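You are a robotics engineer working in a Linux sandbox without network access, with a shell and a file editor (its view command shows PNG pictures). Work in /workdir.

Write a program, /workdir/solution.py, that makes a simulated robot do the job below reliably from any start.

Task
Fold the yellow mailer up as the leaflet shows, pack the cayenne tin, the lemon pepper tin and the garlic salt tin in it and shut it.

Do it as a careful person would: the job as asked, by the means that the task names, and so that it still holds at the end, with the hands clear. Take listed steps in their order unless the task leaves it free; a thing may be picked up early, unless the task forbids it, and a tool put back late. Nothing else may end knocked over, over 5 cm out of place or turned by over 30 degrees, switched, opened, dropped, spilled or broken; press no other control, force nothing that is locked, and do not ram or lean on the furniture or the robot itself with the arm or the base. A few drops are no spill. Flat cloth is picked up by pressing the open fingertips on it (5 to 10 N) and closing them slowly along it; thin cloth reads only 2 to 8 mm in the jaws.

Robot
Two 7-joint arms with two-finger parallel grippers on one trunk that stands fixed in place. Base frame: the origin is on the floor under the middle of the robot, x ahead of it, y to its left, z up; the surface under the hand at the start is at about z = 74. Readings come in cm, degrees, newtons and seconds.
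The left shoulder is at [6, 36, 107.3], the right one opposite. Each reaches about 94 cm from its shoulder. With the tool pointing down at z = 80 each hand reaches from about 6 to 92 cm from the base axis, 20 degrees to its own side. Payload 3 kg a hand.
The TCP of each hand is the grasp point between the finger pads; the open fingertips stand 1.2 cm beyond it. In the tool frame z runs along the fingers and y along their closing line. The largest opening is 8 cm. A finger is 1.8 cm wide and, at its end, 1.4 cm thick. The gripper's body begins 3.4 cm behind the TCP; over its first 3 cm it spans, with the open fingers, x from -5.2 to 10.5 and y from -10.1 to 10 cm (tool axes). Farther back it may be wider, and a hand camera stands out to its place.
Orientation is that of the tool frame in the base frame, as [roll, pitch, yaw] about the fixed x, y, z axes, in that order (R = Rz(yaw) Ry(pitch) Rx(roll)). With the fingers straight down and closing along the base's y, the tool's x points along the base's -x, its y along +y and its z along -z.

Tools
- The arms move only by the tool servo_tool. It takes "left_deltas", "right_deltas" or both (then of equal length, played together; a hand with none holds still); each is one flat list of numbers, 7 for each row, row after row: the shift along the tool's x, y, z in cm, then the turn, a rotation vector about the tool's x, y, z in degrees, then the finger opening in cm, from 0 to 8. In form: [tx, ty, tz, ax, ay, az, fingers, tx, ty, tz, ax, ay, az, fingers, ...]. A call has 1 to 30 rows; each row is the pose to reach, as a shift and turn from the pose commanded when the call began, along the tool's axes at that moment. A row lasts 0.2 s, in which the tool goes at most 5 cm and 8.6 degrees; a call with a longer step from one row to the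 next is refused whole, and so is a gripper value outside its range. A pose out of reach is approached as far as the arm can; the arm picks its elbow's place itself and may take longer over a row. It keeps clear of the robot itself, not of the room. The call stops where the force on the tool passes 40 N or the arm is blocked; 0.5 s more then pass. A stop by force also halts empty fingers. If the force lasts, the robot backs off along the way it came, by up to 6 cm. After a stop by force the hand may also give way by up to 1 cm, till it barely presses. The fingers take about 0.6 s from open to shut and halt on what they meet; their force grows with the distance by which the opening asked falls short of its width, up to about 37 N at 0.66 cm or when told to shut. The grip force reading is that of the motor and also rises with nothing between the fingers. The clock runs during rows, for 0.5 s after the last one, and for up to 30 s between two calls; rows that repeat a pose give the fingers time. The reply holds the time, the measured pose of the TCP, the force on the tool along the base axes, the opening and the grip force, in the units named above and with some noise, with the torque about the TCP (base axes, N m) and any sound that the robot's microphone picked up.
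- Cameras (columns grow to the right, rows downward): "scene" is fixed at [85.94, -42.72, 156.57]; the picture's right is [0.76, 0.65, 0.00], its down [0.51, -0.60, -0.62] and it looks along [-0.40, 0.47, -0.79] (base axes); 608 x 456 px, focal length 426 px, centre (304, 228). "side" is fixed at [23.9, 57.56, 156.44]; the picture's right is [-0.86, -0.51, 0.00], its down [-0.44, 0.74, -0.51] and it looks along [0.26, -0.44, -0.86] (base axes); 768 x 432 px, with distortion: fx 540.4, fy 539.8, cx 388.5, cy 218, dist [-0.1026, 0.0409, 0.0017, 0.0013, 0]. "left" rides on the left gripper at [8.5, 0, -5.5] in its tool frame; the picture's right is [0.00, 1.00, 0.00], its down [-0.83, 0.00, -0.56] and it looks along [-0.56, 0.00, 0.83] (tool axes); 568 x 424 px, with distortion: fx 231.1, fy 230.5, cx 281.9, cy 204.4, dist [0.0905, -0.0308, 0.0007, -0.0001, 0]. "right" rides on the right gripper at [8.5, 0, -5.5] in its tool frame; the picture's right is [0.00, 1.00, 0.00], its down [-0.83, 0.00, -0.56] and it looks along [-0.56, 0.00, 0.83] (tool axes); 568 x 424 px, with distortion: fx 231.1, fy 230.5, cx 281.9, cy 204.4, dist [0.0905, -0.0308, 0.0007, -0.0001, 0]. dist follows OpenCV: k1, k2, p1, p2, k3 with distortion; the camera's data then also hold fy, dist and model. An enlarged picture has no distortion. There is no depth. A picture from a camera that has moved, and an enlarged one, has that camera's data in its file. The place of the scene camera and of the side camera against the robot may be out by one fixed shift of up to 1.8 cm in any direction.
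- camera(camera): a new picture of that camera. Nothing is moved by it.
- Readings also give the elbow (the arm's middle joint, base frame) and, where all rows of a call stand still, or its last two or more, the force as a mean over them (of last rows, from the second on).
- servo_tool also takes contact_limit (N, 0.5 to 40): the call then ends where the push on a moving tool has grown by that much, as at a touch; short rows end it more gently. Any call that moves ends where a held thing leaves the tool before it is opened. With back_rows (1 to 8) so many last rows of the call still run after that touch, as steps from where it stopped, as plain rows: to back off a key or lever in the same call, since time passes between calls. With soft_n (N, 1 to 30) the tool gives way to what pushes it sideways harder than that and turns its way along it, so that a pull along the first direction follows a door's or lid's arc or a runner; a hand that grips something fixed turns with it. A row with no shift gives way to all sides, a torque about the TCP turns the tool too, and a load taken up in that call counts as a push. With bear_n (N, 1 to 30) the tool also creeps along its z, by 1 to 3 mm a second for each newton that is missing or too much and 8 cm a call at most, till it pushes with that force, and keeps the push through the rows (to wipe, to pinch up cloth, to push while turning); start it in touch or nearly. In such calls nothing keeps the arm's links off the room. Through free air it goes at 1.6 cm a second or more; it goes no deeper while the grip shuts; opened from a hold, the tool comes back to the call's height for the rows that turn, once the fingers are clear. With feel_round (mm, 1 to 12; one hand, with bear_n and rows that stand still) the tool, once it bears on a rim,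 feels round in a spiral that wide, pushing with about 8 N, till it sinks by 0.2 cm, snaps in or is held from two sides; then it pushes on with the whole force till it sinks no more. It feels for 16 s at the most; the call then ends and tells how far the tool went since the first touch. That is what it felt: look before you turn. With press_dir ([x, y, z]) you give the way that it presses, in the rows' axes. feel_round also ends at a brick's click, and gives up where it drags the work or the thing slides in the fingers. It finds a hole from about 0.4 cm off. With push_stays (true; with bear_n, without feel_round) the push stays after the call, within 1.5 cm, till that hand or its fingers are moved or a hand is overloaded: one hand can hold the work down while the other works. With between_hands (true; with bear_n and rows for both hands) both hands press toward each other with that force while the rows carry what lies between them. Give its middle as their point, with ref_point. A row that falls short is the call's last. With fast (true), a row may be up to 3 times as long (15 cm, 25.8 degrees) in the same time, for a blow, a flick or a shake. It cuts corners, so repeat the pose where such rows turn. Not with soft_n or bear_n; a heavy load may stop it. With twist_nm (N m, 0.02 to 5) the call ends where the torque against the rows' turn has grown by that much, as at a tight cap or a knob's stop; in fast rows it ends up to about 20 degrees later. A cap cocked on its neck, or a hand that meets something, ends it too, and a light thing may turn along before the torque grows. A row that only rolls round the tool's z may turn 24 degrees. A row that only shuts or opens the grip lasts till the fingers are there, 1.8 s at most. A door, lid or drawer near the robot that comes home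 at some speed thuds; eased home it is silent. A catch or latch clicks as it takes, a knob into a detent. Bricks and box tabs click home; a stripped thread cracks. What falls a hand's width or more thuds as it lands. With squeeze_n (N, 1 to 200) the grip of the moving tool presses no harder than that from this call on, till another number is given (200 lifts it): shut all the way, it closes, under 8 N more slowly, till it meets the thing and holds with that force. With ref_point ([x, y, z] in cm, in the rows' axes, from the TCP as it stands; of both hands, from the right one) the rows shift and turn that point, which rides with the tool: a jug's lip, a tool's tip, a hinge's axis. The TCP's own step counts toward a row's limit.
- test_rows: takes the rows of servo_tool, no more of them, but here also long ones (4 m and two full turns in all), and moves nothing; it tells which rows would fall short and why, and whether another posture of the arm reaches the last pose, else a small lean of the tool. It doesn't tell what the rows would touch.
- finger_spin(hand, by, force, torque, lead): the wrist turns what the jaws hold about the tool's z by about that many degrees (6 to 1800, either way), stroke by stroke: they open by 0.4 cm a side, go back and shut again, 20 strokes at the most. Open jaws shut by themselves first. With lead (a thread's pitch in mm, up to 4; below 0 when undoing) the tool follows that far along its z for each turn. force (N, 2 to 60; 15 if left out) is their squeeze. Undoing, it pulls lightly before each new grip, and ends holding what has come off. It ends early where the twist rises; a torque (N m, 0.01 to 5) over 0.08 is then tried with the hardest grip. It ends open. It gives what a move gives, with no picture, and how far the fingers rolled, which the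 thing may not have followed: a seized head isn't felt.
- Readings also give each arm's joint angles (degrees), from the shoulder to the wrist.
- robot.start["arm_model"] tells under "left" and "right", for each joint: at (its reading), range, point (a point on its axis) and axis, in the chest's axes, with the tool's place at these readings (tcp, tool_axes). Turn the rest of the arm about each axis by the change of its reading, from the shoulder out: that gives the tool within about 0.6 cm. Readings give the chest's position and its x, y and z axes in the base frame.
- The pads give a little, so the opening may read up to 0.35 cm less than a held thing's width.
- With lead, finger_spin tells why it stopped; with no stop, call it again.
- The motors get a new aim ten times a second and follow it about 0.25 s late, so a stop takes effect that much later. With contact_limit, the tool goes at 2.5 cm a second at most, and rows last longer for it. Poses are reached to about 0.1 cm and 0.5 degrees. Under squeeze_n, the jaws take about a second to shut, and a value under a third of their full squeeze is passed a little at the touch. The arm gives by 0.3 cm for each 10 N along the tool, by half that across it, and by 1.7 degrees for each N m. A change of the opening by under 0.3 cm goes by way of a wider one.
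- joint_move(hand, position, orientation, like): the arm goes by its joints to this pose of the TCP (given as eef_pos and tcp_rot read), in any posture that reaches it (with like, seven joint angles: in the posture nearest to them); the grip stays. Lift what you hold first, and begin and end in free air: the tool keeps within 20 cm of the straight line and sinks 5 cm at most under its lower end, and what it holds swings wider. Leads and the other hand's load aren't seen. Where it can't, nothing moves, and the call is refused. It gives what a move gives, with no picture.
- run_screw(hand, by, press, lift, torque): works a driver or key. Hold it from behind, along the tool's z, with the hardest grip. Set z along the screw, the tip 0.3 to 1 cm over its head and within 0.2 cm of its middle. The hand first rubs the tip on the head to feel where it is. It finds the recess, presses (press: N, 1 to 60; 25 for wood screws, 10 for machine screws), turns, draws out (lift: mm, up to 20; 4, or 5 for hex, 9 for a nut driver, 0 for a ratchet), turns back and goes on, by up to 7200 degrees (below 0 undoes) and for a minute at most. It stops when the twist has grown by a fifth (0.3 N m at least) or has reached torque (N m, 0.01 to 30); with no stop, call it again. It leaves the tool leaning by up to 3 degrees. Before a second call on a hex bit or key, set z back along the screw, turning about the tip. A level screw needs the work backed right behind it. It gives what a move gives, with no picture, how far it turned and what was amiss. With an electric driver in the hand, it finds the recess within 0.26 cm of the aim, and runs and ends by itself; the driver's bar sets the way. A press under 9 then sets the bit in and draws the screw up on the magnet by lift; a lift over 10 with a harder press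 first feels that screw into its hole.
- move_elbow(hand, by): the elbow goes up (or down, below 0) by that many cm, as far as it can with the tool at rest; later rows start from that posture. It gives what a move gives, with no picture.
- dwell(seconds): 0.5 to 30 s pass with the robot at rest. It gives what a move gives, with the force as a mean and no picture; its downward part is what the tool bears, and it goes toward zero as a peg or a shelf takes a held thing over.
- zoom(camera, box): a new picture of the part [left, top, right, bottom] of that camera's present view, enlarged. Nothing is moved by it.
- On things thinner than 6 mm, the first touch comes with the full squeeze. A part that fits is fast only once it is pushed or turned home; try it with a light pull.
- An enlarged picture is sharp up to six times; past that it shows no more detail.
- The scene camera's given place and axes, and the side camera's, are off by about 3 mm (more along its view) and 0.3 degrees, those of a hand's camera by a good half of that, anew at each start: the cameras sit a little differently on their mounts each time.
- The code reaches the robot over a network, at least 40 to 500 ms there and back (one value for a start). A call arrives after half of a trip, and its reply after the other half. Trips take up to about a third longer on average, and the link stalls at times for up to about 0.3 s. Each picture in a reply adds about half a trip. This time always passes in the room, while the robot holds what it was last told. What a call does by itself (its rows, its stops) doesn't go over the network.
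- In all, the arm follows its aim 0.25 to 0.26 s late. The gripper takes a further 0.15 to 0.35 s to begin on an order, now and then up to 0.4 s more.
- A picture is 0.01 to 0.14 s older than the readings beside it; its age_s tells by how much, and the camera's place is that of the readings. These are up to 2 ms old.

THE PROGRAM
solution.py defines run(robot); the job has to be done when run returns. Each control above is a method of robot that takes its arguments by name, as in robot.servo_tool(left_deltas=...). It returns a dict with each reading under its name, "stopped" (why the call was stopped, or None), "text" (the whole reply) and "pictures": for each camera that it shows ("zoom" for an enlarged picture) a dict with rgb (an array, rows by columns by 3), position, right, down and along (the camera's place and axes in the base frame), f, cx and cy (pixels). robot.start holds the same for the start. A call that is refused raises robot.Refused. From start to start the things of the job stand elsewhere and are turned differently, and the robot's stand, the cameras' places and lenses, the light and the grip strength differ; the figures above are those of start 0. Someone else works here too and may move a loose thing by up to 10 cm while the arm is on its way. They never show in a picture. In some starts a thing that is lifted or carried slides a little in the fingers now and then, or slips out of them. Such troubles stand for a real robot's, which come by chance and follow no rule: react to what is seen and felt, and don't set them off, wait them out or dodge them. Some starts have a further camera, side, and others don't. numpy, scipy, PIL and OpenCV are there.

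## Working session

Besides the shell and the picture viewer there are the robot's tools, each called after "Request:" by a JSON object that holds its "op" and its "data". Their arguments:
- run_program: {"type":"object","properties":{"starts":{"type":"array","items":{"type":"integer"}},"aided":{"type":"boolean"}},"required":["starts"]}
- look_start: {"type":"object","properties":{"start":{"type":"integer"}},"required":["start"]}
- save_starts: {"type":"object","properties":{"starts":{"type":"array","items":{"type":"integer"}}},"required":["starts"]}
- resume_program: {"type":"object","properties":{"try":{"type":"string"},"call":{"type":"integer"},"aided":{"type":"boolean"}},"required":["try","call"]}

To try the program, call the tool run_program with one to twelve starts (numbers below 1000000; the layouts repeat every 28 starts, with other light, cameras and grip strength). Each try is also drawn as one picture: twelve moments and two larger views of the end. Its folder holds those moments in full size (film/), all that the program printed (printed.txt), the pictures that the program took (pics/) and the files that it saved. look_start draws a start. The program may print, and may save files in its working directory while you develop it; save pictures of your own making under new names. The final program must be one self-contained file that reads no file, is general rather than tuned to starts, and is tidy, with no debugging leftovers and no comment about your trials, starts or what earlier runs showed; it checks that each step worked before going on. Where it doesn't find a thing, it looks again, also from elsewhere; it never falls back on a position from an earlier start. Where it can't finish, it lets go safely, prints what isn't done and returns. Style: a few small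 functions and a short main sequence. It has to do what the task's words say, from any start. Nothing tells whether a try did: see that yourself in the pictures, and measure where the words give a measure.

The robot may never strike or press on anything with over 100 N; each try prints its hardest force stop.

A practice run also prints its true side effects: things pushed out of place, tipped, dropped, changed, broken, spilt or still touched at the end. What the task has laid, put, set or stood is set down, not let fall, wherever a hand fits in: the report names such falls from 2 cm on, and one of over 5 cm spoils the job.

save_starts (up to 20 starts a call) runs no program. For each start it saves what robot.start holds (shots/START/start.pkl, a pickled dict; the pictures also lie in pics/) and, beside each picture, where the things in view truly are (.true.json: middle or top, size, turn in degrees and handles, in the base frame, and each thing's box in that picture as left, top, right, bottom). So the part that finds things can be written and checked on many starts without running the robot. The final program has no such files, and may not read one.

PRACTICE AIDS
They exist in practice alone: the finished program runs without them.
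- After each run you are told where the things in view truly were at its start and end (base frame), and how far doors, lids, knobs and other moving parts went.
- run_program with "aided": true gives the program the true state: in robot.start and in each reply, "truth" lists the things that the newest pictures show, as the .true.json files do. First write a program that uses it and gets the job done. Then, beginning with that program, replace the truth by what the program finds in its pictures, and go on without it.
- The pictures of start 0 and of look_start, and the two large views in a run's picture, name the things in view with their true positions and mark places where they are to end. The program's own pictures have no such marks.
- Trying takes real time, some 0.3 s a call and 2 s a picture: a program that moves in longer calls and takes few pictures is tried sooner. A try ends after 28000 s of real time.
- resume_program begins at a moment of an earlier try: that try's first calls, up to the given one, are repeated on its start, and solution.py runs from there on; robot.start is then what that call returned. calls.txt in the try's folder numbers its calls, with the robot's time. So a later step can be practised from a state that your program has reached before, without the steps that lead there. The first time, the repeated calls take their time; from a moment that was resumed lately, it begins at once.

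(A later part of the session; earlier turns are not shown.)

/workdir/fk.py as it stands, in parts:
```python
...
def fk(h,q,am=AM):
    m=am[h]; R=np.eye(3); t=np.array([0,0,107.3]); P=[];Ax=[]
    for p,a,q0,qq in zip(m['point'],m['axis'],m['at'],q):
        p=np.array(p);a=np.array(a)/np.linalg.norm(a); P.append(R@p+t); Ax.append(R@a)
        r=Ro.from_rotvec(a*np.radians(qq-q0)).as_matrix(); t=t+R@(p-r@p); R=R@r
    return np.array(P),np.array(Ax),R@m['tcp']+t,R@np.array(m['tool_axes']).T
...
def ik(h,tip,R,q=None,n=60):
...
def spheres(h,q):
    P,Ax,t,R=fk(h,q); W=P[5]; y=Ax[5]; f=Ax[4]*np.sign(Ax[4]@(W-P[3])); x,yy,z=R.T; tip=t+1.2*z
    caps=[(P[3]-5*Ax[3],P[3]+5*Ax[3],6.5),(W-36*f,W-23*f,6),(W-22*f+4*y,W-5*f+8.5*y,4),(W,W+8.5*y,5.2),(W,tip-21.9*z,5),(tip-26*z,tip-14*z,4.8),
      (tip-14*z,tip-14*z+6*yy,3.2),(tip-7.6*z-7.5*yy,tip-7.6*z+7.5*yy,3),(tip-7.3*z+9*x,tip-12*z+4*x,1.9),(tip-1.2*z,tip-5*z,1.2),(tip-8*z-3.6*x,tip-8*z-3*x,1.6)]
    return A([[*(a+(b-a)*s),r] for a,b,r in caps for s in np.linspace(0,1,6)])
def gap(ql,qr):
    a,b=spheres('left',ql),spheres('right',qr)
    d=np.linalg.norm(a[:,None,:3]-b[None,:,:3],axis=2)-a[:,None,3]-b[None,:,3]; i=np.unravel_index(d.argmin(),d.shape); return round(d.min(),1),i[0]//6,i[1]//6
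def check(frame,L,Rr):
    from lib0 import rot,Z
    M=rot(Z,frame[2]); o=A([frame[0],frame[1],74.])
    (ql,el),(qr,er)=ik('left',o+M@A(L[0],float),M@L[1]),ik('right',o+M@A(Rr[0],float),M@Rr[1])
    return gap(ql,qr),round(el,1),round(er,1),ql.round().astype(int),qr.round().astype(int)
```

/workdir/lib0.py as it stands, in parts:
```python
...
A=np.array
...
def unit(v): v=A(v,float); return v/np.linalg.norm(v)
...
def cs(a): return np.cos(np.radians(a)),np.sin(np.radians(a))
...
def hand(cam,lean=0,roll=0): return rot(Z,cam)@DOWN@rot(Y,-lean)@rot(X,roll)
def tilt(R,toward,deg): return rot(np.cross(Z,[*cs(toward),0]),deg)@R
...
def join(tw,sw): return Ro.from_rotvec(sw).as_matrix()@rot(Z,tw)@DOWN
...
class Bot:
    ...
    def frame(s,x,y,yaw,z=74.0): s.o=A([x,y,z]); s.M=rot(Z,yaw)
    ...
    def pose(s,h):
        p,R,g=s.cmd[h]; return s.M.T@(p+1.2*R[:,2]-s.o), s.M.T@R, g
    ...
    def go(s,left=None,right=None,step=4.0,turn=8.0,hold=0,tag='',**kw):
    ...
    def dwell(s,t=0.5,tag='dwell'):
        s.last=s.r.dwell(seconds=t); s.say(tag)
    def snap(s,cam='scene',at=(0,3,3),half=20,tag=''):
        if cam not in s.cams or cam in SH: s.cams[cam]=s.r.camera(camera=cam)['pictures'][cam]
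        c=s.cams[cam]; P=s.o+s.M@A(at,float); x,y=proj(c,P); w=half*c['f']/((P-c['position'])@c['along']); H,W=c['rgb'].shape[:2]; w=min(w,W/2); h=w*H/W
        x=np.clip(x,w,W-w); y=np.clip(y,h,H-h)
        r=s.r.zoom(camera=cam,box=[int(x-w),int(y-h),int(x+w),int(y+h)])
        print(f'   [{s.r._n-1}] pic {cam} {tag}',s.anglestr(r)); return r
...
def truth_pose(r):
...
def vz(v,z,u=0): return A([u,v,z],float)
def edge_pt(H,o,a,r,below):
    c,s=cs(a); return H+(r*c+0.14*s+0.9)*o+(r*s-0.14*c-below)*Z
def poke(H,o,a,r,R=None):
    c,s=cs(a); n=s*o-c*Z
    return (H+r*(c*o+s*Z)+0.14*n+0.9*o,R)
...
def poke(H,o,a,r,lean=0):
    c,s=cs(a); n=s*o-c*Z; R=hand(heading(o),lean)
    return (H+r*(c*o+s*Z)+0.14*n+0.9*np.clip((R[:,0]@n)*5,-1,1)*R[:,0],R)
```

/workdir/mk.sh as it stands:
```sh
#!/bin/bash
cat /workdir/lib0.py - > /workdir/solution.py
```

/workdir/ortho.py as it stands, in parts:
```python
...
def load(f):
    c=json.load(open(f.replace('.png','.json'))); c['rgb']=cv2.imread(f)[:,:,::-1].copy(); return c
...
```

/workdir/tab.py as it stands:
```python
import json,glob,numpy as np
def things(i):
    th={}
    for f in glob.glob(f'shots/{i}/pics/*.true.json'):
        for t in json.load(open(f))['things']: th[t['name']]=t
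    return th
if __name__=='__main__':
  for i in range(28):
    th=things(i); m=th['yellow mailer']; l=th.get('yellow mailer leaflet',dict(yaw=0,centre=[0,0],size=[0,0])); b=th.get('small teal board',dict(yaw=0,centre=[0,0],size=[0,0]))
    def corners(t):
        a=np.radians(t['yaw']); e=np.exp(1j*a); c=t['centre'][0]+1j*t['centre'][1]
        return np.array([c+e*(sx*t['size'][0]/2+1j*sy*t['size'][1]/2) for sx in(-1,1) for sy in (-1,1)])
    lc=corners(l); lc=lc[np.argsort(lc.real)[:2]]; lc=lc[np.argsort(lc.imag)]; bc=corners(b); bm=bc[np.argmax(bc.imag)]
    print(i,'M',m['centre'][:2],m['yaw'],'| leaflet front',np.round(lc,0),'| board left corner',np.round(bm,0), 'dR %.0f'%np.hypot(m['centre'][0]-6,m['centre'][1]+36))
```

```bash
cd /workdir; for r in 024 025; do sed -n '/^def job/,$p' runs/${r}_start5/solution.py | head -22; cut -c1-200 runs/${r}_start5/printed.txt | head -18; done
```

```text
[1] above L[ 3.03 12.06 11.96] F[0.3 1.2 0.7] R[  2.9  -12.99  12.01] M43.6,19.5,-26.0
   [3]  M43.6,19.5,-26.0
[4] press L[ 3.03 13.06  0.3 ] d[0.03 0.06 0.6 ] F[-3.4  0.2 13.8] R[  3.05 -12.51   0.02] d[ 0.05 -0.11  0.12] F[0.4 0.2 2.1] M43.6,19.5,-26.0
[5] push R[  3.07 -12.22   0.05] right joints allow a turn about the tool's z of: [170.0, -240.0] stopped in row 3 (right hand): the force on the tool passed its limit at 40 N (the readings are from a
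[6] stroke R[  3.1  -11.6    1.06] M43.7,19.7,-26.1
[7] stroke R[  3.04 -11.18   2.51] M43.7,19.7,-26.1
[8] stroke R[  3.08 -10.37   3.81] M43.7,19.7,-26.1
[9] stroke R[ 2.97 -9.31  4.89] M43.7,19.7,-26.1
[10] stroke R[ 2.93 -7.    5.89] M43.7,19.7,-26.1
[11] slide R[ 2.98 -7.03  4.57] M43.7,19.7,-26.1
[12] poke R[ 3.04 -5.42  4.61] M43.7,19.7,-26.1
[13] poke R[ 2.98 -4.52  4.31] right hand out of reach, approached as far as the arm can: row 2 (row 2: the arm would meet the other arm; short by 0.7 cm and 0.0 degrees) right joints allow a turn abo
[14] poke R[ 2.98 -4.52  4.33] right hand out of reach, approached as far as the arm can: row 1 (row 1: the arm would meet the other arm; short by 0.7 cm and 0.0 degrees) right joints allow a turn abo
[15] poke R[ 2.98 -4.52  4.32] right hand out of reach, approached as far as the arm can: row 1 (row 1: the arm would meet the other arm; short by 0.7 cm and 0.0 degrees) right joints allow a turn abo
[16] dwell L[ 3.04 13.07  0.32] F[-1.9 -0.2  0.5] R[ 2.98 -4.52  4.32] M43.7,19.7,-26.1
[17] back R[ 2.98 -4.52  4.32] right hand out of reach, approached as far as the arm can: row 1 (row 1: the arm would meet the other arm; short by 0.7 cm and 0.0 degrees) right joints allow a turn abo
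[18] push back 80 R[ 3.02 -4.5   4.47] right hand out of reach, approached as far as the arm can: row 1 (row 1: the arm would meet the other arm; short by 0.8 cm and 0.0 degrees) right joints allow a 
[19]    released R[ 3.02 -4.52  4.45] right hand out of reach, approached as far as the arm can: row 1 (row 1: the arm would meet the other arm; short by 0.7 cm and 0.0 degrees) right joints allow a t
def job(b,robot):
    b.frame(*truth_pose(robot.start))
    RR=hand(-90); RL=hand(90,15); H=vz(-5.15,0.14); o=-Y; L=5.9
    b.go(left=((0,16,12),RL,6),right=((0,-13,12),RR,4),tag='above')
    b.go(left=((0,16,1.2),),right=((0,-12.6,1),))
    b.snap(cam='side',at=(0,3,5),half=28)
    G=lambda w,**k: b.go(right=w,**k)
    G(((0,-12.6,0.14),),step=0.3,tag='hover')
    G(((0,-11.55,0.14),),step=0.15,tag='align')
    b.o=b.o+b.M@A([0,b.tip('right')[1]+0.9+11.05,0])
    b.go(left=((0,16,-0.1),),right=((0,-12.0,-0.1),),step=0.3,tag='press')
    G((H+(L+0.62)*o-0.24*Z,),step=0.07,hold=1,tag='push')
    for aa in ((3,7,12),(17,22,27),(32,37,42),(47,52,57),(62,67,72,77,82)):
        G([(edge_pt(H,o,a,L-0.25+0.3*np.clip((a-30)/45,0,1),0.1),) for a in aa],step=0.6,tag='stroke')
    G((b.pose('right')[0]-1.3*Z,),step=0.5,tag='slide')
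    r=4.5
    for a in (100,120,140,150): G([poke(H,o,x,r,RR) for x in (a-10,a)],step=0.8,hold=3,tag='poke')
    b.dwell(6)
    G([poke(H,o,a,r,RR) for a in range(140,79,-10)]+[(H+4*o+4*Z,),(H+5*o+8*Z,)],step=1,tag='back')
    G([(H-3*o+8*Z,),(H-2*o+4.5*Z,)])
    for a in (80,70,60,45):
        c,s=cs(a)
[1] above L[-0.01 16.01 11.95] R[  0.01 -13.05  12.02] M=43.6,19.5,-26.0
   [3] pic side  
[4] hover R[ -0.01 -12.6    0.15] 
[5] align R[ -0.07 -11.56   0.14] M=43.8,19.8,-26.3
[6] press L[ 0.06 15.87  0.52] d[ 0.06 -0.13  0.62] F[-3.1 -5.6 17. ] R[  0.   -12.     0.04] F[-0.2 -1.7  5.3] M=43.8,19.8,-26.1
[7] push R[  0.   -11.84   0.02] d[ 0.   -0.17  0.12] F[-1.1 -5.8  7.7] M=43.9,19.9,-26.3
[8] stroke R[  0.04 -11.76   0.94] d[ 0.04 -0.15 -0.14] F[ 0.5 -3.2 -0.3] M=44.0,20.0,-26.0 tilt3 bw=1 l=2
[9] stroke R[ -0.01 -11.53   2.31] d[-0.01 -0.38 -0.17] F[ 0.3 -9.4  0.8] M=44.0,20.1,-26.1 tilt7 bw=4 l=3
[10] stroke R[  0.04 -11.06   3.42] d[ 0.04 -0.66 -0.35] F[  0.8 -15.5   1.5] M=44.2,20.4,-26.2 tilt10 bw=6 fw=2
[11] stroke R[-0.05 -9.37  4.74] M=44.2,20.5,-26.3 bw=0 fw=0 l=0
[12] stroke R[-0.01 -7.02  5.92] 
[13] slide R[ 0.02 -7.    4.62] 
[14] poke R[-0.05 -5.39  4.57] 
[15] poke R[-0.01 -3.95  4.11] M=44.2,20.4,-26.4
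[16] poke R[ 0.04 -2.72  3.13] M=44.2,20.4,-26.3
[17] poke R[-0.01 -2.25  2.55] 
[18] dwell L[ 0.16 16.31  0.53] d[0.16 0.31 0.63] F[-0.9  4.7 14.2] R[-0.01 -2.25  2.56] 
[19] back R[ -0.01 -10.13   8.15] M=44.2,20.4,-26.4
```

```bash
cd /workdir; ./mk.sh <<'E'
import re,pickle
def job(b,robot):
    b.frame(48,15,0); b.verbose=False; out=[]
    rng=np.random.default_rng(0)
    for RL in (hand(90),hand(90,25),hand(180),hand(180,25),hand(-10,-35),tilt(hand(180),90,40)):
        b.go(left=((0,0,12),RL,4),right=((0,-40,12),hand(-90),4)); ql=b.last['left_joint angles']
        for RR in (hand(-90),hand(-90,25),hand(180),hand(180,25),tilt(hand(180),-90,40),tilt(hand(-90),180,30)):
            b.go(right=((0,-36,12),RR,4)); qr=b.last['right_joint angles']
            for dx in (-12,0,12):
                p0,R0,_=b.cmd['right']; rows=[]; pts=[(dx,-30+i,12) for i in range(30)]
                for t in pts: rows+=[*(R0.T@(b.o+A(t)-1.2*R0[:,2]-p0)),0,0,0,4]
                r=robot.test_rows(right_deltas=[float(x) for x in rows])
                out.append((ql,qr,RR,[b.o+A(t) for t in pts],r['text']))
    pickle.dump(out,open('probe.pkl','wb'))
    for o in out[:4]: print(o[-1])
E
```

```text
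(no output)
```

Request:
{"op": "run_program", "data": {"starts": [27]}}

```text
start 27: the program ran to its end; ended at 18 s after 20 calls; force stops 0; side effects: pressed on wallx- with the arm or base; picture: runs/028_start27/film.png
truly, at the start (base frame, cm): yellow mailer middle [50.4, 28.4, 74.1], turned -40.0 degrees; cayenne tin middle [67.2, -27.3, 75.6], turned 14.0 degrees; yellow mailer inside top [50.6, 28.7, 74.3], turned -40.0 degrees; lemon pepper tin middle [65.5, -19.0, 75.6], turned 9.0 degrees; garlic salt tin middle [63.8, -10.7, 75.6], turned 15.0 degrees; small teal board middle [65.5, -19.0, 74.4], turned 11.0 degrees; yellow mailer back wall middle [55.6, 34.6, 74.1], turned to -0.0 degrees (shut 90.0, open 0.0); yellow mailer lid middle [60.8, 40.6, 74.1], turned to -0.0 degrees (shut 90.0, open 0.0); yellow mailer right lid wing middle [69.0, 33.6, 74.1], turned to 0.0 degrees (shut 90.0, open 0.0); yellow mailer right back ear middle [64.5, 26.9, 74.1], turned to 0.0 degrees (shut 90.0, open 0.0); yellow mailer leaflet middle [83.4, 30.4, 87.3], turned -104.0 degrees; yellow mailer tuck flap middle [65.7, 46.4, 74.1], turned to -0.0 degrees (shut 90.0, open 0.0); yellow mailer left lid wing middle [52.5, 47.7, 74.1], turned to 0.0 degrees (shut 90.0, open 0.0); yellow mailer left back ear middle [46.6, 42.1, 74.1], turned to 0.0 degrees (shut 90.0, open 0.0); yellow mailer right outer wall middle [60.1, 20.1, 74.1], turned to -0.0 degrees (shut 90.0, open 0.0); yellow mailer right wall top middle [62.6, 18.0, 74.1], turned to -0.0 degrees (shut 90.0, open 0.0)
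truly, at the end (base frame, cm): yellow mailer middle [50.4, 28.4, 74.1], turned -40.0 degrees; cayenne tin middle [67.2, -27.3, 75.6], turned 14.0 degrees; yellow mailer inside top [50.6, 28.7, 74.3], turned -40.0 degrees; lemon pepper tin middle [65.5, -19.0, 75.6], turned 9.0 degrees; garlic salt tin middle [63.8, -10.7, 75.6], turned 15.0 degrees; yellow mailer right front ear middle [54.2, 14.7, 74.1], turned to -0.0 degrees (shut 90.0, open 0.0); yellow mailer front wall middle [45.2, 22.2, 74.1], turned to 0.0 degrees (shut 90.0, open 0.0); yellow mailer right outer wall middle [60.1, 20.1, 74.1], turned to -0.0 degrees (shut 90.0, open 0.0); yellow mailer right wall top middle [62.6, 18.0, 74.1], turned to -0.0 degrees (shut 90.0, open 0.0); yellow mailer right inner wall middle [65.1, 15.9, 74.1], turned to -0.0 degrees (shut 90.0, open 0.0); small teal board middle [65.5, -19.0, 74.4], turned 11.0 degrees; yellow mailer left front ear middle [36.3, 29.9, 74.1], turned to -0.0 degrees (shut 90.0, open 0.0); yellow mailer right back ear middle [64.5, 26.9, 74.1], turned to 0.0 degrees (shut 90.0, open 0.0); yellow mailer back wall middle [55.6, 34.6, 74.1], turned to -0.0 degrees (shut 90.0, open 0.0); yellow mailer left outer wall middle [40.6, 36.7, 74.1], turned to -0.0 degrees (shut 90.0, open 0.0); yellow mailer left wall top middle [38.1, 38.8, 74.1], turned to -0.0 degrees (shut 90.0, open 0.0)
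truly, parts that move: yellow mailer back wall turns from 90 (shut) to 0 (open) degrees: -0 at the start, -0 to -0 on the way, -0 at the end; yellow mailer lid turns from 90 (shut) to 0 (open) degrees: -0 at the start, -0 to -0 on the way, -0 at the end; yellow mailer right lid wing turns from 90 (shut) to 0 (open) degrees: 0 at the start, 0 to 0 on the way, 0 at the end; yellow mailer right back ear turns from 90 (shut) to 0 (open) degrees: 0 at the start, 0 to 0 on the way, 0 at the end; yellow mailer tuck flap turns from 90 (shut) to 0 (open) degrees: -0 at the start, -0 to -0 on the way, -0 at the end; yellow mailer left lid wing turns from 90 (shut) to 0 (open) degrees: 0 at the start, 0 to 0 on the way, 0 at the end; yellow mailer left back ear turns from 90 (shut) to 0 (open) degrees: 0 at the start, 0 to 0 on the way, 0 at the end; yellow mailer right outer wall turns from 90 (shut) to 0 (open) degrees: -0 at the start, -0 to -0 on the way, -0 at the end
[18]  R[ -0.29 -34.23  12.27] q[-57  17  65 154 -54   3  53] the right forearm leant on something, up to 356 N hardest press of base, trunk or arm so far: 343 N stopped in row 4 (right hand): the arm was blocked (forearm on something outside); the commanded pose is now the measured one 
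HALT
   [19] pic side  
   [20] pic scene
```

```bash
cd /workdir; ./mk.sh <<'E'
import re,pickle
def job(b,robot):
    b.frame(48,32,0); b.verbose=False; out=[]
    for RL in (hand(90),hand(90,25),hand(180),hand(180,15),hand(-10,-35),tilt(hand(180),90,40)):
        b.go(left=((0,0,12),RL,4),right=((0,-33,12),hand(-90),4)); ql=b.last['left_joint angles']
        for RR in (hand(-90),hand(-90,25),hand(180),hand(180,25),tilt(hand(180),-90,30),tilt(hand(-90),180,30)):
            b.go(right=((0,-31,12),RR,4)); qr=b.last['right_joint angles']
            for dx in (-12,0,12):
                p0,R0,_=b.cmd['right']; rows=[]; pts=[(dx,-30+i,12) for i in range(30)]
                for t in pts: rows+=[*(R0.T@(b.o+A(t)-1.2*R0[:,2]-p0)),0,0,0,4]
                r=robot.test_rows(right_deltas=[float(x) for x in rows])
                out.append((ql,qr,RR,[b.o+A(t) for t in pts],r['text'],b.last['right_elbow']))
                pickle.dump(out,open('probe.pkl','wb'))
    for o in out[:2]: print(o[-2])
E
```

```text
(no output)
```

Request:
{"op": "run_program", "data": {"starts": [7], "aided": true}}

```text
start 7: the program ran to its end; ended at 109 s after 150 calls; force stops 0; side effects: none; picture: runs/029_start7/film.png
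truly, at the start (base frame, cm): yellow mailer middle [56.7, 24.2, 74.1], turned 163.0 degrees; cayenne tin middle [73.3, -22.4, 75.6], turned 61.0 degrees; yellow mailer inside top [56.5, 23.9, 74.3], turned 163.0 degrees; lemon pepper tin middle [66.1, -17.9, 75.6], turned 56.0 degrees; garlic salt tin middle [59.0, -13.4, 75.6], turned 62.0 degrees; yellow mailer front wall middle [59.0, 32.0, 74.1], turned to 0.0 degrees (shut 90.0, open 0.0); small teal board middle [66.1, -17.9, 74.4], turned 58.0 degrees; yellow mailer back wall middle [54.3, 16.5, 74.1], turned to -0.0 degrees (shut 90.0, open 0.0); yellow mailer left front ear middle [70.2, 28.4, 74.1], turned to -0.0 degrees (shut 90.0, open 0.0); yellow mailer left outer wall middle [68.9, 20.5, 74.1], turned to -0.0 degrees (shut 90.0, open 0.0); yellow mailer right front ear middle [47.8, 35.3, 74.1], turned to -0.0 degrees (shut 90.0, open 0.0); yellow mailer right outer wall middle [44.4, 28.0, 74.1], turned to -0.0 degrees (shut 90.0, open 0.0); yellow mailer left back ear middle [65.5, 13.2, 74.1], turned to 0.0 degrees (shut 90.0, open 0.0); yellow mailer left wall top middle [72.0, 19.5, 74.1], turned to -0.0 degrees (shut 90.0, open 0.0); yellow mailer right back ear middle [43.1, 20.1, 74.1], turned to 0.0 degrees (shut 90.0, open 0.0); yellow mailer right wall top middle [41.3, 29.0, 74.1], turned to -0.0 degrees (shut 90.0, open 0.0)
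truly, at the end (base frame, cm): yellow mailer middle [56.7, 24.2, 74.1], turned 163.0 degrees; cayenne tin middle [73.3, -22.4, 75.6], turned 61.0 degrees; yellow mailer inside top [56.5, 23.9, 74.3], turned 163.0 degrees; lemon pepper tin middle [66.1, -17.9, 75.6], turned 56.0 degrees; garlic salt tin middle [59.0, -13.4, 75.6], turned 62.0 degrees; yellow mailer right front ear middle [47.8, 35.3, 74.1], turned to -0.0 degrees (shut 90.0, open 0.0); yellow mailer tuck flap middle [49.7, 1.7, 74.1], turned to -0.0 degrees (shut 90.0, open 0.0); yellow mailer right outer wall middle [44.4, 28.0, 74.1], turned to -0.0 degrees (shut 90.0, open 0.0); yellow mailer right wall top middle [41.3, 29.0, 74.1], turned to -0.0 degrees (shut 90.0, open 0.0); yellow mailer lid middle [51.9, 8.9, 74.1], turned to -0.0 degrees (shut 90.0, open 0.0); yellow mailer right inner wall middle [38.2, 29.9, 74.1], turned to -0.0 degrees (shut 90.0, open 0.0); yellow mailer front wall middle [59.0, 32.0, 74.1], turned to 0.0 degrees (shut 90.0, open 0.0); yellow mailer right lid wing middle [41.6, 12.1, 74.1], turned to 0.0 degrees (shut 90.0, open 0.0); yellow mailer right back ear middle [43.1, 20.1, 74.1], turned to 0.0 degrees (shut 90.0, open 0.0); yellow mailer left lid wing middle [62.3, 5.7, 74.1], turned to 0.0 degrees (shut 90.0, open 0.0); yellow mailer back wall middle [54.3, 16.5, 74.1], turned to -0.0 degrees (shut 90.0, open 0.0)
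truly, parts that move: yellow mailer front wall turns from 90 (shut) to 0 (open) degrees: 0 at the start, 0 to 0 on the way, 0 at the end; yellow mailer back wall turns from 90 (shut) to 0 (open) degrees: -0 at the start, -0 to -0 on the way, -0 at the end; yellow mailer left front ear turns from 90 (shut) to 0 (open) degrees: -0 at the start, -0 to -0 on the way, -0 at the end; yellow mailer left outer wall turns from 90 (shut) to 0 (open) degrees: -0 at the start, -0 to -0 on the way, -0 at the end; yellow mailer right front ear turns from 90 (shut) to 0 (open) degrees: -0 at the start, -0 to -0 on the way, -0 at the end; yellow mailer right outer wall turns from 90 (shut) to 0 (open) degrees: -0 at the start, -0 to -0 on the way, -0 at the end; yellow mailer left back ear turns from 90 (shut) to 0 (open) degrees: 0 at the start, 0 to 0 on the way, 0 at the end; yellow mailer left wall top turns from 90 (shut) to 0 (open) degrees: -0 at the start, -0 to -0 on the way, -0 at the end
right hand would fall short: row 15, 16, 17, 18, 19, 20, 21, 22, 23, 24, 25, 26, 27, 28, 29, 30 (row 15: the arm would meet the other arm; short by 0.4 cm and 0.0 degrees; no clear posture reaches the last pose from here; it does with the tool turned by [0.0, -30.0, 0.0] degrees about the base axes)
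right hand would fall short: row 22, 23, 24, 25, 26, 27, 28, 29, 30 (row 22: the arm would meet the other arm; short by 1.0 cm and 0.0 degrees; no clear posture reaches the last pose from here)
```

```bash
cd /workdir; cat > fitgap.py <<'E'
from fk import *
from lib0 import *
import re
out=pickle.load(open('runs/029_start7/probe.pkl','rb'))
def segs(h,q):
    P,Ax,t,R=fk(h,q); W=P[5]; y=Ax[5]; z=R[:,2]
    return dict(fore=(P[3],W),bul=(W,W+8.5*y),l6=(W,t-20.7*z),l7=(t-25*z,t-10*z),hand=(t-10*z,t))
def sd(a,b):
    s=np.linspace(0,1,20)[:,None]; p=a[0]+(a[1]-a[0])*s; q=b[0]+(b[1]-b[0])*s
    return np.linalg.norm(p[:,None]-q[None],axis=2).min()
D=[];row=[]
for k,(ql,qr,RR,pts,text,el) in enumerate(out):
    m=re.search(r'row (\d+): ([^;]*); short by ([\d.]+)',text)
    if m and 'other arm' in m[2]:
        i=int(m[1])-1; p=pts[i]-A([0,float(m[3]) if i else 0,0]); q,e=ik('right',p,RR,A(qr)); D.append((A(ql),q,i>0)); row.append('%4.1f'%(32-p[1]))
    else: row.append('  ok' if not m else ' oth')
    if k%18==17: print(' | '.join(' '.join(row[j:j+3]) for j in range(0,18,3))); row=[]
pickle.dump(D,open('gapdata.pkl','wb'))
E
python3 fitgap.py
```

```text
16.4 10.0  oth |  7.6  2.0   ok | 16.4 10.0  9.0 |   ok 16.8  9.0 |  5.7   ok   ok |   ok 16.4 12.4
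 4.3 11.1  9.0 |   ok   ok   ok |  4.2 11.1  9.0 |   ok  6.4 10.6 |   ok   ok   ok |   ok  4.3 10.9
16.4 10.0  9.0 |  7.6  2.0   ok | 16.5 11.0  9.0 |   ok 16.8  9.0 |  5.6   ok   ok |   ok 16.4 12.5
14.4  8.0  oth |  6.8   ok   ok | 14.5  8.0  oth | 14.0 12.9  6.0 | 11.6   ok   ok | 13.6 14.0  8.1
12.6   ok  oth |  7.7   ok   ok | 12.4   ok  oth | 20.4  8.0  5.0 |  7.0   ok   ok | 15.6 10.9  5.0
  ok  2.7  oth |   ok   ok   ok |   ok  2.9  oth |   ok  2.4  4.0 |   ok   ok   ok |  2.4   ok  5.7
```

```bash
cd /workdir; python3 - <<'E'
from fk import *
D=pickle.load(open('gapdata.pkl','rb'))
print(' '.join('%.1f(%d,%d)'%gap(a,b) for a,b,_ in D))
E
```

```text
7.4(3,4) -0.3(10,10) 4.1(10,7) -2.7(10,10) 4.0(7,7) -4.0(5,6) -1.3(7,7) 2.1(10,7) -3.9(7,7) 0.1(7,7) 7.0(10,10) 2.7(5,4) -0.3(3,4) 4.4(10,10) 5.2(7,10) -1.5(7,7) -0.8(10,7) 0.6(7,7) -3.6(7,7) 0.4(7,7) -0.7(7,10) 5.9(7,10) 4.0(7,7) -3.9(7,10) -1.3(7,7) -0.4(7,7) -4.2(7,7) 4.6(8,7) -5.0(7,7) -1.5(7,8) -2.3(7,7) -2.0(7,8) 0.3(8,7) 2.1(7,10) -1.0(7,6) 1.3(7,7) -5.2(7,7) -2.5(7,7) 2.6(8,7) -3.8(5,6) 3.3(8,7) -4.5(7,7) -0.5(4,5) 4.5(7,7) 3.9(7,7) -1.1(7,10) -3.6(7,6) 0.2(7,7) -1.6(7,7) -2.0(6,6) 5.2(6,7) -4.5(7,7) -4.0(6,3) -2.9(6,7) 4.5(7,7) -2.8(7,10) -3.7(6,3) -3.9(7,5) -4.9(7,7) -2.5(7,7) -0.7(7,5) 3.5(8,7) -1.2(7,6)
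```

```bash
cd /workdir; python3 - <<'E'
from fk import *
D=pickle.load(open('gapdata.pkl','rb'))
def pts(h,q):
    P,Ax,t,R=fk(h,q); W=P[5]; y=Ax[5]; z=R[:,2]
    return dict(fore=(P[3],W),bul=(W+6*y,W+8.5*y),l6=(W,t-20.7*z),l7=(t-25*z,t-14*z))
def sd(a,b):
    s=np.linspace(0,1,20)[:,None]; p=a[0]+(a[1]-a[0])*s; q=b[0]+(b[1]-b[0])*s
    return np.linalg.norm(p[:,None]-q[None],axis=2).min()
for a,b,_ in D[::2]:
    l,r=pts('left',a),pts('right',b); d=sorted((round(sd(l[i],r[j]),1),i,j) for i in l for j in r)
    sa,sb=spheres('left',a)[:42],spheres('right',b)[:42]; g=np.linalg.norm(sa[:,None,:3]-sb[None,:,:3],axis=2)-sa[:,None,3]-sb[None,:,3]; i=np.unravel_index(g.argmin(),g.shape)
    print('%.1f(%d,%d)'%(g.min(),i[0]//6,i[1]//6),' '.join('%s-%s %.1f'%(i,j,x) for x,i,j in d[:3]))
E
```

```text
7.4(3,4) fore-l7 17.5 fore-l6 17.6 l6-l6 17.6
7.3(3,5) fore-l7 17.3 l6-l7 17.3 fore-l6 18.1
5.8(3,6) fore-l7 17.5 fore-l6 17.6 l6-l6 17.6
-0.2(4,3) l6-bul 10.0 l7-bul 10.0 fore-bul 13.8
-3.1(6,6) l7-l7 9.1 l6-l7 9.2 l7-l6 9.4
7.5(3,4) fore-l7 17.6 l6-l7 17.6 fore-l6 17.7
-0.3(3,4) fore-l7 8.6 fore-l6 9.5 l6-l6 9.9
5.5(3,3) fore-bul 15.9 l6-bul 15.9 l7-bul 18.5
3.0(5,6) fore-l7 16.7 l6-l7 16.7 fore-l6 16.8
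0.6(5,6) fore-l7 10.8 fore-l6 11.1 l6-l6 11.1
-0.2(3,4) fore-l7 9.6 fore-l6 10.0 l6-l6 10.0
7.3(3,4) fore-l7 17.4 fore-l6 17.5 l6-l6 17.5
-0.5(4,3) l6-bul 9.7 l7-bul 9.7 fore-bul 13.6
-1.6(5,5) l7-l7 8.5 l6-l7 11.1 l7-l6 11.2
-3.0(5,6) l6-l6 11.0 l6-l7 11.0 l7-l6 11.0
4.4(5,6) l6-l7 17.6 fore-l6 17.7 fore-l7 17.7
2.7(3,6) fore-l7 16.8 l6-l7 16.8 fore-l6 17.9
2.7(5,4) l6-l7 12.5 l7-l6 12.5 l7-l7 12.5
-0.8(5,5) l7-l7 9.0 l6-l7 9.8 l7-l6 9.8
3.4(4,6) l7-l7 15.4 l6-l6 15.7 l6-l7 15.7
4.4(3,6) fore-l6 17.5 fore-l7 17.5 l6-l7 17.6
-0.5(4,5) l6-l7 9.3 l7-l7 9.3 l7-bul 9.7
7.9(3,5) fore-l7 17.8 l6-l7 17.8 fore-l6 17.9
-0.3(4,5) l7-l7 9.4 l6-l7 9.5 l7-l6 10.1
1.7(6,5) l7-l7 16.0 l6-l7 16.6 fore-bul 17.4
7.0(6,6) fore-l7 22.5 l6-l7 22.5 fore-l6 23.0
-4.0(6,3) l7-bul 9.2 l6-bul 10.9 l7-l6 14.7
7.0(6,5) fore-l7 17.6 l6-l7 17.6 fore-l6 18.3
-3.7(6,3) l7-bul 10.4 l6-bul 12.5 l7-l6 13.2
-1.2(5,6) l7-l7 13.2 fore-bul 16.2 l6-bul 16.2
1.5(5,6) l7-l7 15.0 l7-l6 16.3 fore-bul 18.2
6.0(5,5) l7-l7 16.2 l7-l6 17.2 fore-l7 19.0
```

```bash
cd /workdir; python3 - <<'E'
import pickle
out=pickle.load(open('runs/029_start7/probe.pkl','rb'))
for k in (1,2,3,4,5,7,10,15,16,17,18,19,20): print(k,out[k][4][:330].replace('right hand would fall short','').replace('no clear posture reaches the last pose from here','NP'))
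E
```

```text
1 : row 22, 23, 24, 25, 26, 27, 28, 29, 30 (row 22: the arm would meet the other arm; short by 1.0 cm and 0.0 degrees; NP)
2 : row 24, 25, 26, 27, 28, 29, 30 (row 24: the arm is stretched; short by 1.1 cm and 0.0 degrees; NP)
3 : row 24, 25, 26, 27, 28, 29, 30 (row 24: the arm would meet the other arm; short by 0.6 cm and 0.0 degrees; NP; it does with the tool turned by [0.0, -27.0, -13.0] degrees about the base axes)
4 : row 30 (row 30: the arm would meet the other arm; short by 1.0 cm and 0.0 degrees; NP; it does with the tool turned by [15.0, 0.0, 0.0] degrees about the base axes)
5 every row is in reach
7 : row 22, 23, 24, 25, 26, 27, 28, 29, 30 (row 22: the arm would meet the other arm; short by 1.0 cm and 0.0 degrees; NP)
10 : row 15, 16, 17, 18, 19, 20, 21, 22, 23, 24, 25, 26, 27, 28, 29, 30 (row 15: the arm would meet the other arm; short by 0.8 cm and 0.0 degrees; NP; it does with the tool turned by [0.0, -30.0, 0.0] degrees about the base axes)
15 every row is in reach
16 : row 15, 16, 17, 18, 19, 20, 21, 22, 23, 24, 25, 26, 27, 28, 29, 30 (row 15: the arm would meet the other arm; short by 0.4 cm and 0.0 degrees; NP; it does with the tool turned by [0.0, -30.0, 0.0] degrees about the base axes)
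17 : row 19, 20, 21, 22, 23, 24, 25, 26, 27, 28, 29, 30 (row 19: the arm would meet the other arm; short by 0.4 cm and 0.0 degrees; NP)
18 : row 28, 29, 30 (row 28: the arm would meet the other arm; short by 1.3 cm and 0.0 degrees; NP; it does with the tool turned by [0.0, -15.0, 0.0] degrees about the base axes)
19 : row 21, 22, 23, 24, 25, 26, 27, 28, 29, 30 (row 21: the arm would meet the other arm; short by 1.1 cm and 0.0 degrees; NP; it does with the tool turned by [30.0, 0.0, 0.0] degrees about the base axes)
20 : row 23, 24, 25, 26, 27, 28, 29, 30 (row 23: the arm would meet the other arm; short by 1.0 cm and 0.0 degrees; NP)
```

```bash
cd /workdir; python3 - <<'E'
from fk import *
from lib0 import *
D=[(a,b) for a,b,_ in pickle.load(open('gapdata.pkl','rb'))]
C=[((46.2,15,26),((0,1.5,.6),hand(90,20)),((0,-12,0),hand(-90))),((43.6,19.5,-26),((0,1.5,.6),hand(90,20)),((0,-12,0),hand(-90))),((43.6,19.5,-26),((3,13,.3),hand(90)),((3,-4.5,4.3),hand(-90)))]
for c in C: r=check(*c); D.append((r[3],r[4]))
def pts(h,q):
    P,Ax,t,R=fk(h,q); W=P[5]; y=Ax[5]; z=R[:,2]; f=unit(W-P[3]); J=t-20.7*z
    return dict(fore=(P[3],W),W=(W,W),bul=(W+7*y,W+7*y),J=(J,J),fl=(t-10*z,t-10*z),l7=(J,t-10*z),tcp=(t,t),hand=(t-10*z,t),cam=(t-5.5*z+8.5*R[:,0],)*2)
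def sd(a,b):
    s=np.linspace(0,1,20)[:,None]; p=a[0]+(a[1]-a[0])*s; q=b[0]+(b[1]-b[0])*s
    return np.linalg.norm(p[:,None]-q[None],axis=2).min()
P=[(pts('left',a),pts('right',b)) for a,b in D]
for i in P[0][0]:
  for j in P[0][0]:
    d=A([sd(l[i],r[j]) for l,r in P]); s=np.sort(d); n=(s<s[1]+0.8).sum()
    if n>5: print(i,j,s[:4].round(1),n,d[-3:].round(1))
E
```

```text
W fore [17.7 18.4 18.4 18.6] 9 [29.  25.5 26.8]
W W [17.7 18.4 18.4 18.6] 9 [29.  25.5 26.8]
J J [9.6 9.7 9.9 9.9] 7 [22.  21.3 17.5]
J l7 [9.6 9.7 9.8 9.8] 7 [21.9 21.2 16.8]
l7 J [9.4 9.4 9.8 9.8] 9 [21.1 20.3 17.5]
tcp J [18.8 19.3 19.6 19.8] 6 [25.7 24.8 30.5]
tcp fl [10.9 10.9 11.  11.2] 6 [18.1 17.1 22.2]
tcp l7 [10.9 10.9 11.  11.2] 6 [18.1 17.1 22.2]
```

```bash
cd /workdir; python3 tab.py | sed 's/leaflet front//; s/board left corner/B/'; cat ortho.py | head -30
```

```text
0 M [40.9, 18.7] -118.0 |  [66. -1.j 75.+40.j] | B (59-13j) dR 65
1 M [50.5, 23.8] -121.0 |  [0.+0.j 0.+0.j] | B (78-7j) dR 75
2 M [58.0, 17.5] -17.0 |  [83. +3.j 75.+44.j] | B (61-3j) dR 75
3 M [56.6, 11.5] -73.0 |  [0.+0.j 0.+0.j] | B (54-10j) dR 69
4 M [49.7, 20.1] -104.0 |  [0.+0.j 0.+0.j] | B 0j dR 71
5 M [43.6, 19.5] -26.0 |  [65. +9.j 73.+51.j] | B (41-1j) dR 67
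6 M [52.0, 25.0] -64.0 |  [0.+0.j 0.+0.j] | B 0j dR 76
7 M [56.7, 24.2] 163.0 |  [0.+0.j 0.+0.j] | B (58-6j) dR 79
8 M [47.9, 16.0] -79.0 |  [83. +0.j 77.+42.j] | B 0j dR 67
9 M [51.6, 18.2] 68.0 |  [67. +2.j 69.+44.j] | B (49-6j) dR 71
10 M [48.5, 20.6] -105.0 |  [79. +5.j 82.+47.j] | B (67-1j) dR 71
11 M [51.6, 11.5] -37.0 |  [78. +1.j 73.+43.j] | B (61-11j) dR 66
12 M [50.3, 18.9] -89.0 |  [0.+0.j 0.+0.j] | B (60-15j) dR 71
13 M [61.4, 17.6] 72.0 |  [0.+0.j 0.+0.j] | B (54-7j) dR 77
14 M [52.2, 21.9] -23.0 |  [0.+0.j 0.+0.j] | B 0j dR 74
15 M [59.5, 17.7] -27.0 |  [0.+0.j 0.+0.j] | B (52-11j) dR 76
16 M [57.3, 19.4] -66.0 |  [0.+0.j 0.+0.j] | B (60-5j) dR 76
17 M [60.6, 14.9] 81.0 |  [0.+0.j 0.+0.j] | B 0j dR 75
18 M [54.1, 3.0] -62.0 |  [0.+0.j 0.+0.j] | B (47-15j) dR 62
19 M [36.8, 10.3] -103.0 |  [64. +4.j 72.+45.j] | B (74-6j) dR 56
20 M [50.7, 22.7] -105.0 |  [0.+0.j 0.+0.j] | B (54-7j) dR 74
21 M [48.4, 20.4] -77.0 |  [0.+0.j 0.+0.j] | B (48-9j) dR 71
22 M [45.4, 24.1] -136.0 |  [0.+0.j 0.+0.j] | B (50-10j) dR 72
23 M [61.5, 17.0] -69.0 |  [0.+0.j 0.+0.j] | B (64-5j) dR 77
24 M [49.1, 26.3] -85.0 |  [0.+0.j 0.+0.j] | B (57-3j) dR 76
25 M [46.4, 14.6] 26.0 |  [68. +2.j 71.+44.j] | B (64-2j) dR 65
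26 M [49.0, 23.0] -88.0 |  [0.+0.j 0.+0.j] | B (41-6j) dR 73
27 M [50.4, 28.4] -40.0 |  [69.+12.j 79.+53.j] | B (69-5j) dR 78
import numpy as np, cv2, json, glob
def load(f):
    c=json.load(open(f.replace('.png','.json'))); c['rgb']=cv2.imread(f)[:,:,::-1].copy(); return c
def proj(c,P):
    d=P-np.array(c['position']); z=d@np.array(c['along']); x=d@np.array(c['right'])/z; y=d@np.array(c['down'])/z
    if 'dist' in c:
        k1,k2,p1,p2,k3=c['dist']; r2=x*x+y*y; k=1+k1*r2+k2*r2*r2
        x,y=x*k+2*p1*x*y+p2*(r2+2*x*x), y*k+p1*(r2+2*y*y)+2*p2*x*y
    return c['cx']+c['f']*x, c['cy']+c.get('fy',c['f'])*y
if __name__=='__main__':
    S=36
    u,v=np.meshgrid(np.arange(-24*S,24*S)/S, -np.arange(-28*S,13*S)/S)
    a=np.radians(-89); P=np.stack([50.3+u*np.cos(a)-v*np.sin(a),18.9+u*np.sin(a)+v*np.cos(a),0*u+74.28],-1)
    out=np.zeros(u.shape+(3,),np.uint8)
    for f in ['runs/004_start12/pics/002_left.png']+sorted(glob.glob('runs/004_start12/pics/*zoom.png')):
        c=load(f); x,y=proj(c,P); h,w=c['rgb'].shape[:2]
        im=cv2.remap(c['rgb'],x.astype('f4'),y.astype('f4'),cv2.INTER_LINEAR); ok=(x>1)&(y>1)&(x<w-2)&(y<h-2); out[ok]=im[ok]
    for k in range(-24,25,2):
        cv2.putText(out,str(k),((k+24)*S-6,12),0,0.4,(255,255,255)); 
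        for j in range(-12,29,2): cv2.circle(out,((k+24)*S,(28-j)*S),1,(0,0,255),-1)
    for j in range(-12,29,2): cv2.putText(out,str(j),(2,(28-j)*S+4),0,0.4,(255,255,255))
    cv2.imwrite('pics/a.jpg',out[:,:,::-1])
```

```bash
cd /workdir; ./mk.sh <<'E'
def job(b,robot):
    b.frame(*truth_pose(robot.start))
    RL=hand(-90); RR=hand(0,15); H=vz(5.15,0.14); o=Y; L=21.15
    b.go(left=((0,27.8,12),RL,4),right=((18,0,12),RR,6),tag='above')
    b.go(left=((0,27.8,1),),right=((18,0,1.2),))
    G=lambda w,**k: b.go(left=w,**k)
    b.go(left=((0,27.6,0.1),),right=((18,0,-0.1),),step=0.3,tag='press')
    pd=lambda d: [float(x) for x in b.pose('left')[1].T@A(d,float)]
    G((None,),hold=5,bear_n=3,press_dir=pd(-Y),tag='bear')
    a0=0
    for a in (2,5,9,14,20,30,40,50,60):
        p=b.pose('left')[0]; n=int(np.ceil((a-a0)/1.5))
        G([(p+edge_pt(H,o,x,L,0.1)-edge_pt(H,o,a0,L,0.1),) for x in np.linspace(a0,a,n+1)[1:]],bear_n=2.5,press_dir=pd(-cs(a/2+a0/2)[0]*o-cs(a/2+a0/2)[1]*Z),tag='arc %d'%a); a0=a
    b.snap('scene',at=(0,10,8),half=28)
    G(poke(H,o,65,L-1.5)[:1],step=0.5,tag='slide')
    for a in (80,100,120,135,150): G([poke(H,o,x,L-1.5)[:1] for x in (a-10,a-5,a)],step=2,hold=2,tag='poke %d'%a)
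    b.snap('scene',at=(0,0,8),half=28)
    b.dwell(6)
    G([poke(H,o,a,L-1.5)[:1] for a in range(140,59,-10)]+[(vz(20,25),)],step=2,tag='back')
    b.dwell(3)
    b.snap('scene',at=(0,5,8),half=28)
E
```

```text
(no output)
```

Request:
{"op": "run_program", "data": {"starts": [24], "aided": true}}

```text
start 24: the program ran to its end; ended at 55 s after 25 calls; force stops 0; side effects: fry mailer right inner is still touched; picture: runs/030_start24/film.png
truly, at the start (base frame, cm): yellow mailer middle [49.1, 26.3, 74.1], turned -85.0 degrees; cayenne tin middle [56.4, -25.0, 75.6], turned 17.0 degrees; yellow mailer inside top [49.5, 26.3, 74.3], turned -85.0 degrees; lemon pepper tin middle [54.4, -16.8, 75.6], turned 12.0 degrees; garlic salt tin middle [52.3, -8.5, 75.6], turned 18.0 degrees; yellow mailer left back ear middle [56.0, 38.7, 74.1], turned to 0.0 degrees (shut 90.0, open 0.0); yellow mailer left lid wing middle [64.2, 38.5, 74.1], turned to 0.0 degrees (shut 90.0, open 0.0); yellow mailer back wall middle [57.2, 27.0, 74.1], turned to -0.0 degrees (shut 90.0, open 0.0); yellow mailer left outer wall middle [48.0, 39.0, 74.1], turned to -0.0 degrees (shut 90.0, open 0.0); yellow mailer left wall top middle [47.7, 42.3, 74.1], turned to -0.0 degrees (shut 90.0, open 0.0); yellow mailer lid middle [65.1, 27.7, 74.1], turned to -0.0 degrees (shut 90.0, open 0.0); yellow mailer left inner wall middle [47.4, 45.5, 74.1], turned to -0.0 degrees (shut 90.0, open 0.0); yellow mailer left front ear middle [40.2, 37.3, 74.1], turned to -0.0 degrees (shut 90.0, open 0.0); small teal board middle [54.4, -16.8, 74.4], turned 14.0 degrees; yellow mailer tuck flap middle [72.7, 28.4, 74.1], turned to -0.0 degrees (shut 90.0, open 0.0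); yellow mailer front wall middle [41.1, 25.6, 74.1], turned to 0.0 degrees (shut 90.0, open 0.0)
truly, at the end (base frame, cm): yellow mailer middle [49.1, 26.3, 74.2], turned -85.0 degrees; cayenne tin middle [56.4, -25.0, 75.6], turned 17.0 degrees; yellow mailer inside top [49.5, 26.3, 74.3], turned -85.0 degrees; lemon pepper tin middle [54.4, -16.8, 75.6], turned 12.0 degrees; garlic salt tin middle [52.3, -8.5, 75.6], turned 18.0 degrees; yellow mailer right inner wall middle [50.9, 7.1, 74.1], turned to 0.3 degrees (shut 90.0, open 0.0); yellow mailer right wall top middle [50.6, 10.3, 74.1], turned to -0.2 degrees (shut 90.0, open 0.0); yellow mailer right outer wall middle [50.3, 13.6, 74.2], turned to -0.0 degrees (shut 90.0, open 0.0); yellow mailer right back ear middle [58.1, 15.3, 74.2], turned to -0.0 degrees (shut 90.0, open 0.0); yellow mailer right front ear middle [42.2, 13.9, 74.2], turned to -0.0 degrees (shut 90.0, open 0.0); yellow mailer right lid wing middle [66.1, 17.0, 74.2], turned to -0.0 degrees (shut 90.0, open 0.0); yellow mailer back wall middle [57.2, 27.1, 74.2], turned to -0.0 degrees (shut 90.0, open 0.0); yellow mailer front wall middle [41.0, 25.6, 74.2], turned to 0.0 degrees (shut 90.0, open 0.0); yellow mailer lid middle [65.1, 27.8, 74.2], turned to 0.5 degrees (shut 90.0, open 0.0); small teal board middle [54.4, -16.8, 74.4], turned 14.0 degrees; yellow mailer tuck flap middle [72.6, 28.5, 74.3], turned to -0.0 degrees (shut 90.0, open 0.0)
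truly, parts that move: yellow mailer left back ear turns from 90 (shut) to 0 (open) degrees: 0 at the start, 0 to 0 on the way, 0 at the end; yellow mailer left lid wing turns from 90 (shut) to 0 (open) degrees: 0 at the start, 0 to 0 on the way, -0 at the end; yellow mailer back wall turns from 90 (shut) to 0 (open) degrees: -0 at the start, -0 to -0 on the way, -0 at the end; yellow mailer left outer wall turns from 90 (shut) to 0 (open) degrees: -0 at the start, -0 to -0 on the way, -0 at the end; yellow mailer left wall top turns from 90 (shut) to 0 (open) degrees: -0 at the start, -0 to -0 on the way, -0 at the end; yellow mailer lid turns from 90 (shut) to 0 (open) degrees: -0 at the start, -0 to 0.6 on the way, 0.5 at the end; yellow mailer left inner wall turns from 90 (shut) to 0 (open) degrees: -0 at the start, -0 to -0 on the way, -0 at the end; yellow mailer left front ear turns from 90 (shut) to 0 (open) degrees: -0 at the start, -0 to -0 on the way, 0 at the end
[1] above L[ 0.04 27.75 12.01] R[17.98 -0.02 12.03] M=49.1,26.3,-85.0
[3] press L[-0.05 27.58  0.03] R[17.91  0.02  0.55] d[-0.09  0.02  0.65] F[ 1.7 -1.6 12.8] 
[4] bear L[-0.01 27.14  0.07] F[-1.4  2.6 -0.1] M=49.1,26.3,-84.8
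[5] arc 2 L[ 0.06 27.07  0.74] l=1
[6] arc 5 L[ 0.   26.77  1.85] 
[7] arc 9 L[-0.01 26.39  3.27] 
[8] arc 14 L[ 0.   25.75  5.03] 
[9] arc 20 L[-0.03 24.7   7.05] 
[10] arc 30 L[-0.03 22.53 10.07] 
[11] arc 40 L[ 0.06 19.84 12.72] F[1.5 0.6 0. ] M=49.1,26.3,-84.7
[12] arc 50 L[-0.   16.69 14.77] 
[13] arc 60 L[ 0.   13.25 16.31] 
   [14] pic scene  
[15] slide L[ 0.   14.46 17.92] M=49.1,26.3,-84.8
[16] poke 80 L[-0.03  9.6  19.49] 
[17] poke 100 L[-0.03  2.8  19.56] 
[18] poke 120 L[ 0.   -3.58 17.23] 
[19] poke 135 L[-0.   -7.79 14.1 ] M=49.1,26.3,-84.7
[20] poke 150 L[  0.04 -10.91  10.04] 
   [21] pic scene  
[22] dwell L[  0.04 -10.9   10.05] R[17.9   0.03  0.55] d[-0.1   0.03  0.65] F[-0.  -1.6 11.5] 
[23] back L[ 0.06 20.04 24.94] M=49.1,26.3,-84.8
[24] dwell L[ 0.06 20.02 24.95] R[17.9   0.04  0.55] d[-0.1   0.04  0.65] F[-0.9 -1.9 12.7] l=0
   [25] pic scene
```

```bash
cd /workdir; ./mk.sh <<'E'
def job(b,robot):
    b.frame(*truth_pose(robot.start))
    RL=hand(-90); RR=hand(0,15); H=vz(5.15,0.14); o=Y; L=21.15
    b.go(left=((0,27.8,12),RL,4),right=((18,0,12),RR,6),tag='above')
    b.go(left=((0,27.8,1),),right=((18,0,1.2),))
    G=lambda w,**k: b.go(left=w,**k)
    b.go(left=((0,27.6,0.1),),right=((18,0,-0.1),),step=0.3,tag='press')
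    pd=lambda d: [float(x) for x in b.pose('left')[1].T@A(d,float)]
    G((None,),hold=5,bear_n=3,press_dir=pd(-Y),tag='bear')
    p=b.pose('left')[0]
    G([(p+edge_pt(H,o,x,L,0.1)-edge_pt(H,o,0,L,0.1),) for x in [0]*5+[0.5,1,2,3,4.5,6,8]+list(np.linspace(10,50,18))],bear_n=3.5,press_dir=pd(-Y),tag='arc')
    b.snap('scene',at=(0,10,8),half=28)
    if b.shown['bw']=='0' : return
    G(poke(H,o,60,L-1.5)[:1],step=0.5,tag='slide')
    for a in (80,100,120,135,150): G([poke(H,o,x,L-1.5)[:1] for x in (a-10,a-5,a)],step=2,hold=2,tag='poke %d'%a)
    b.snap('scene',at=(0,0,8),half=28)
    b.dwell(6)
    G([poke(H,o,a,L-1.5)[:1] for a in range(140,59,-10)]+[(vz(20,25),)],step=2,tag='back')
    b.dwell(3)
    b.snap('scene',at=(0,5,8),half=28)
E
sed -i "s/if b.shown\['bw'\]=='0' : return/if b.shown.get('bw','0')=='0': return/" solution.py
```

```text
(no output)
```

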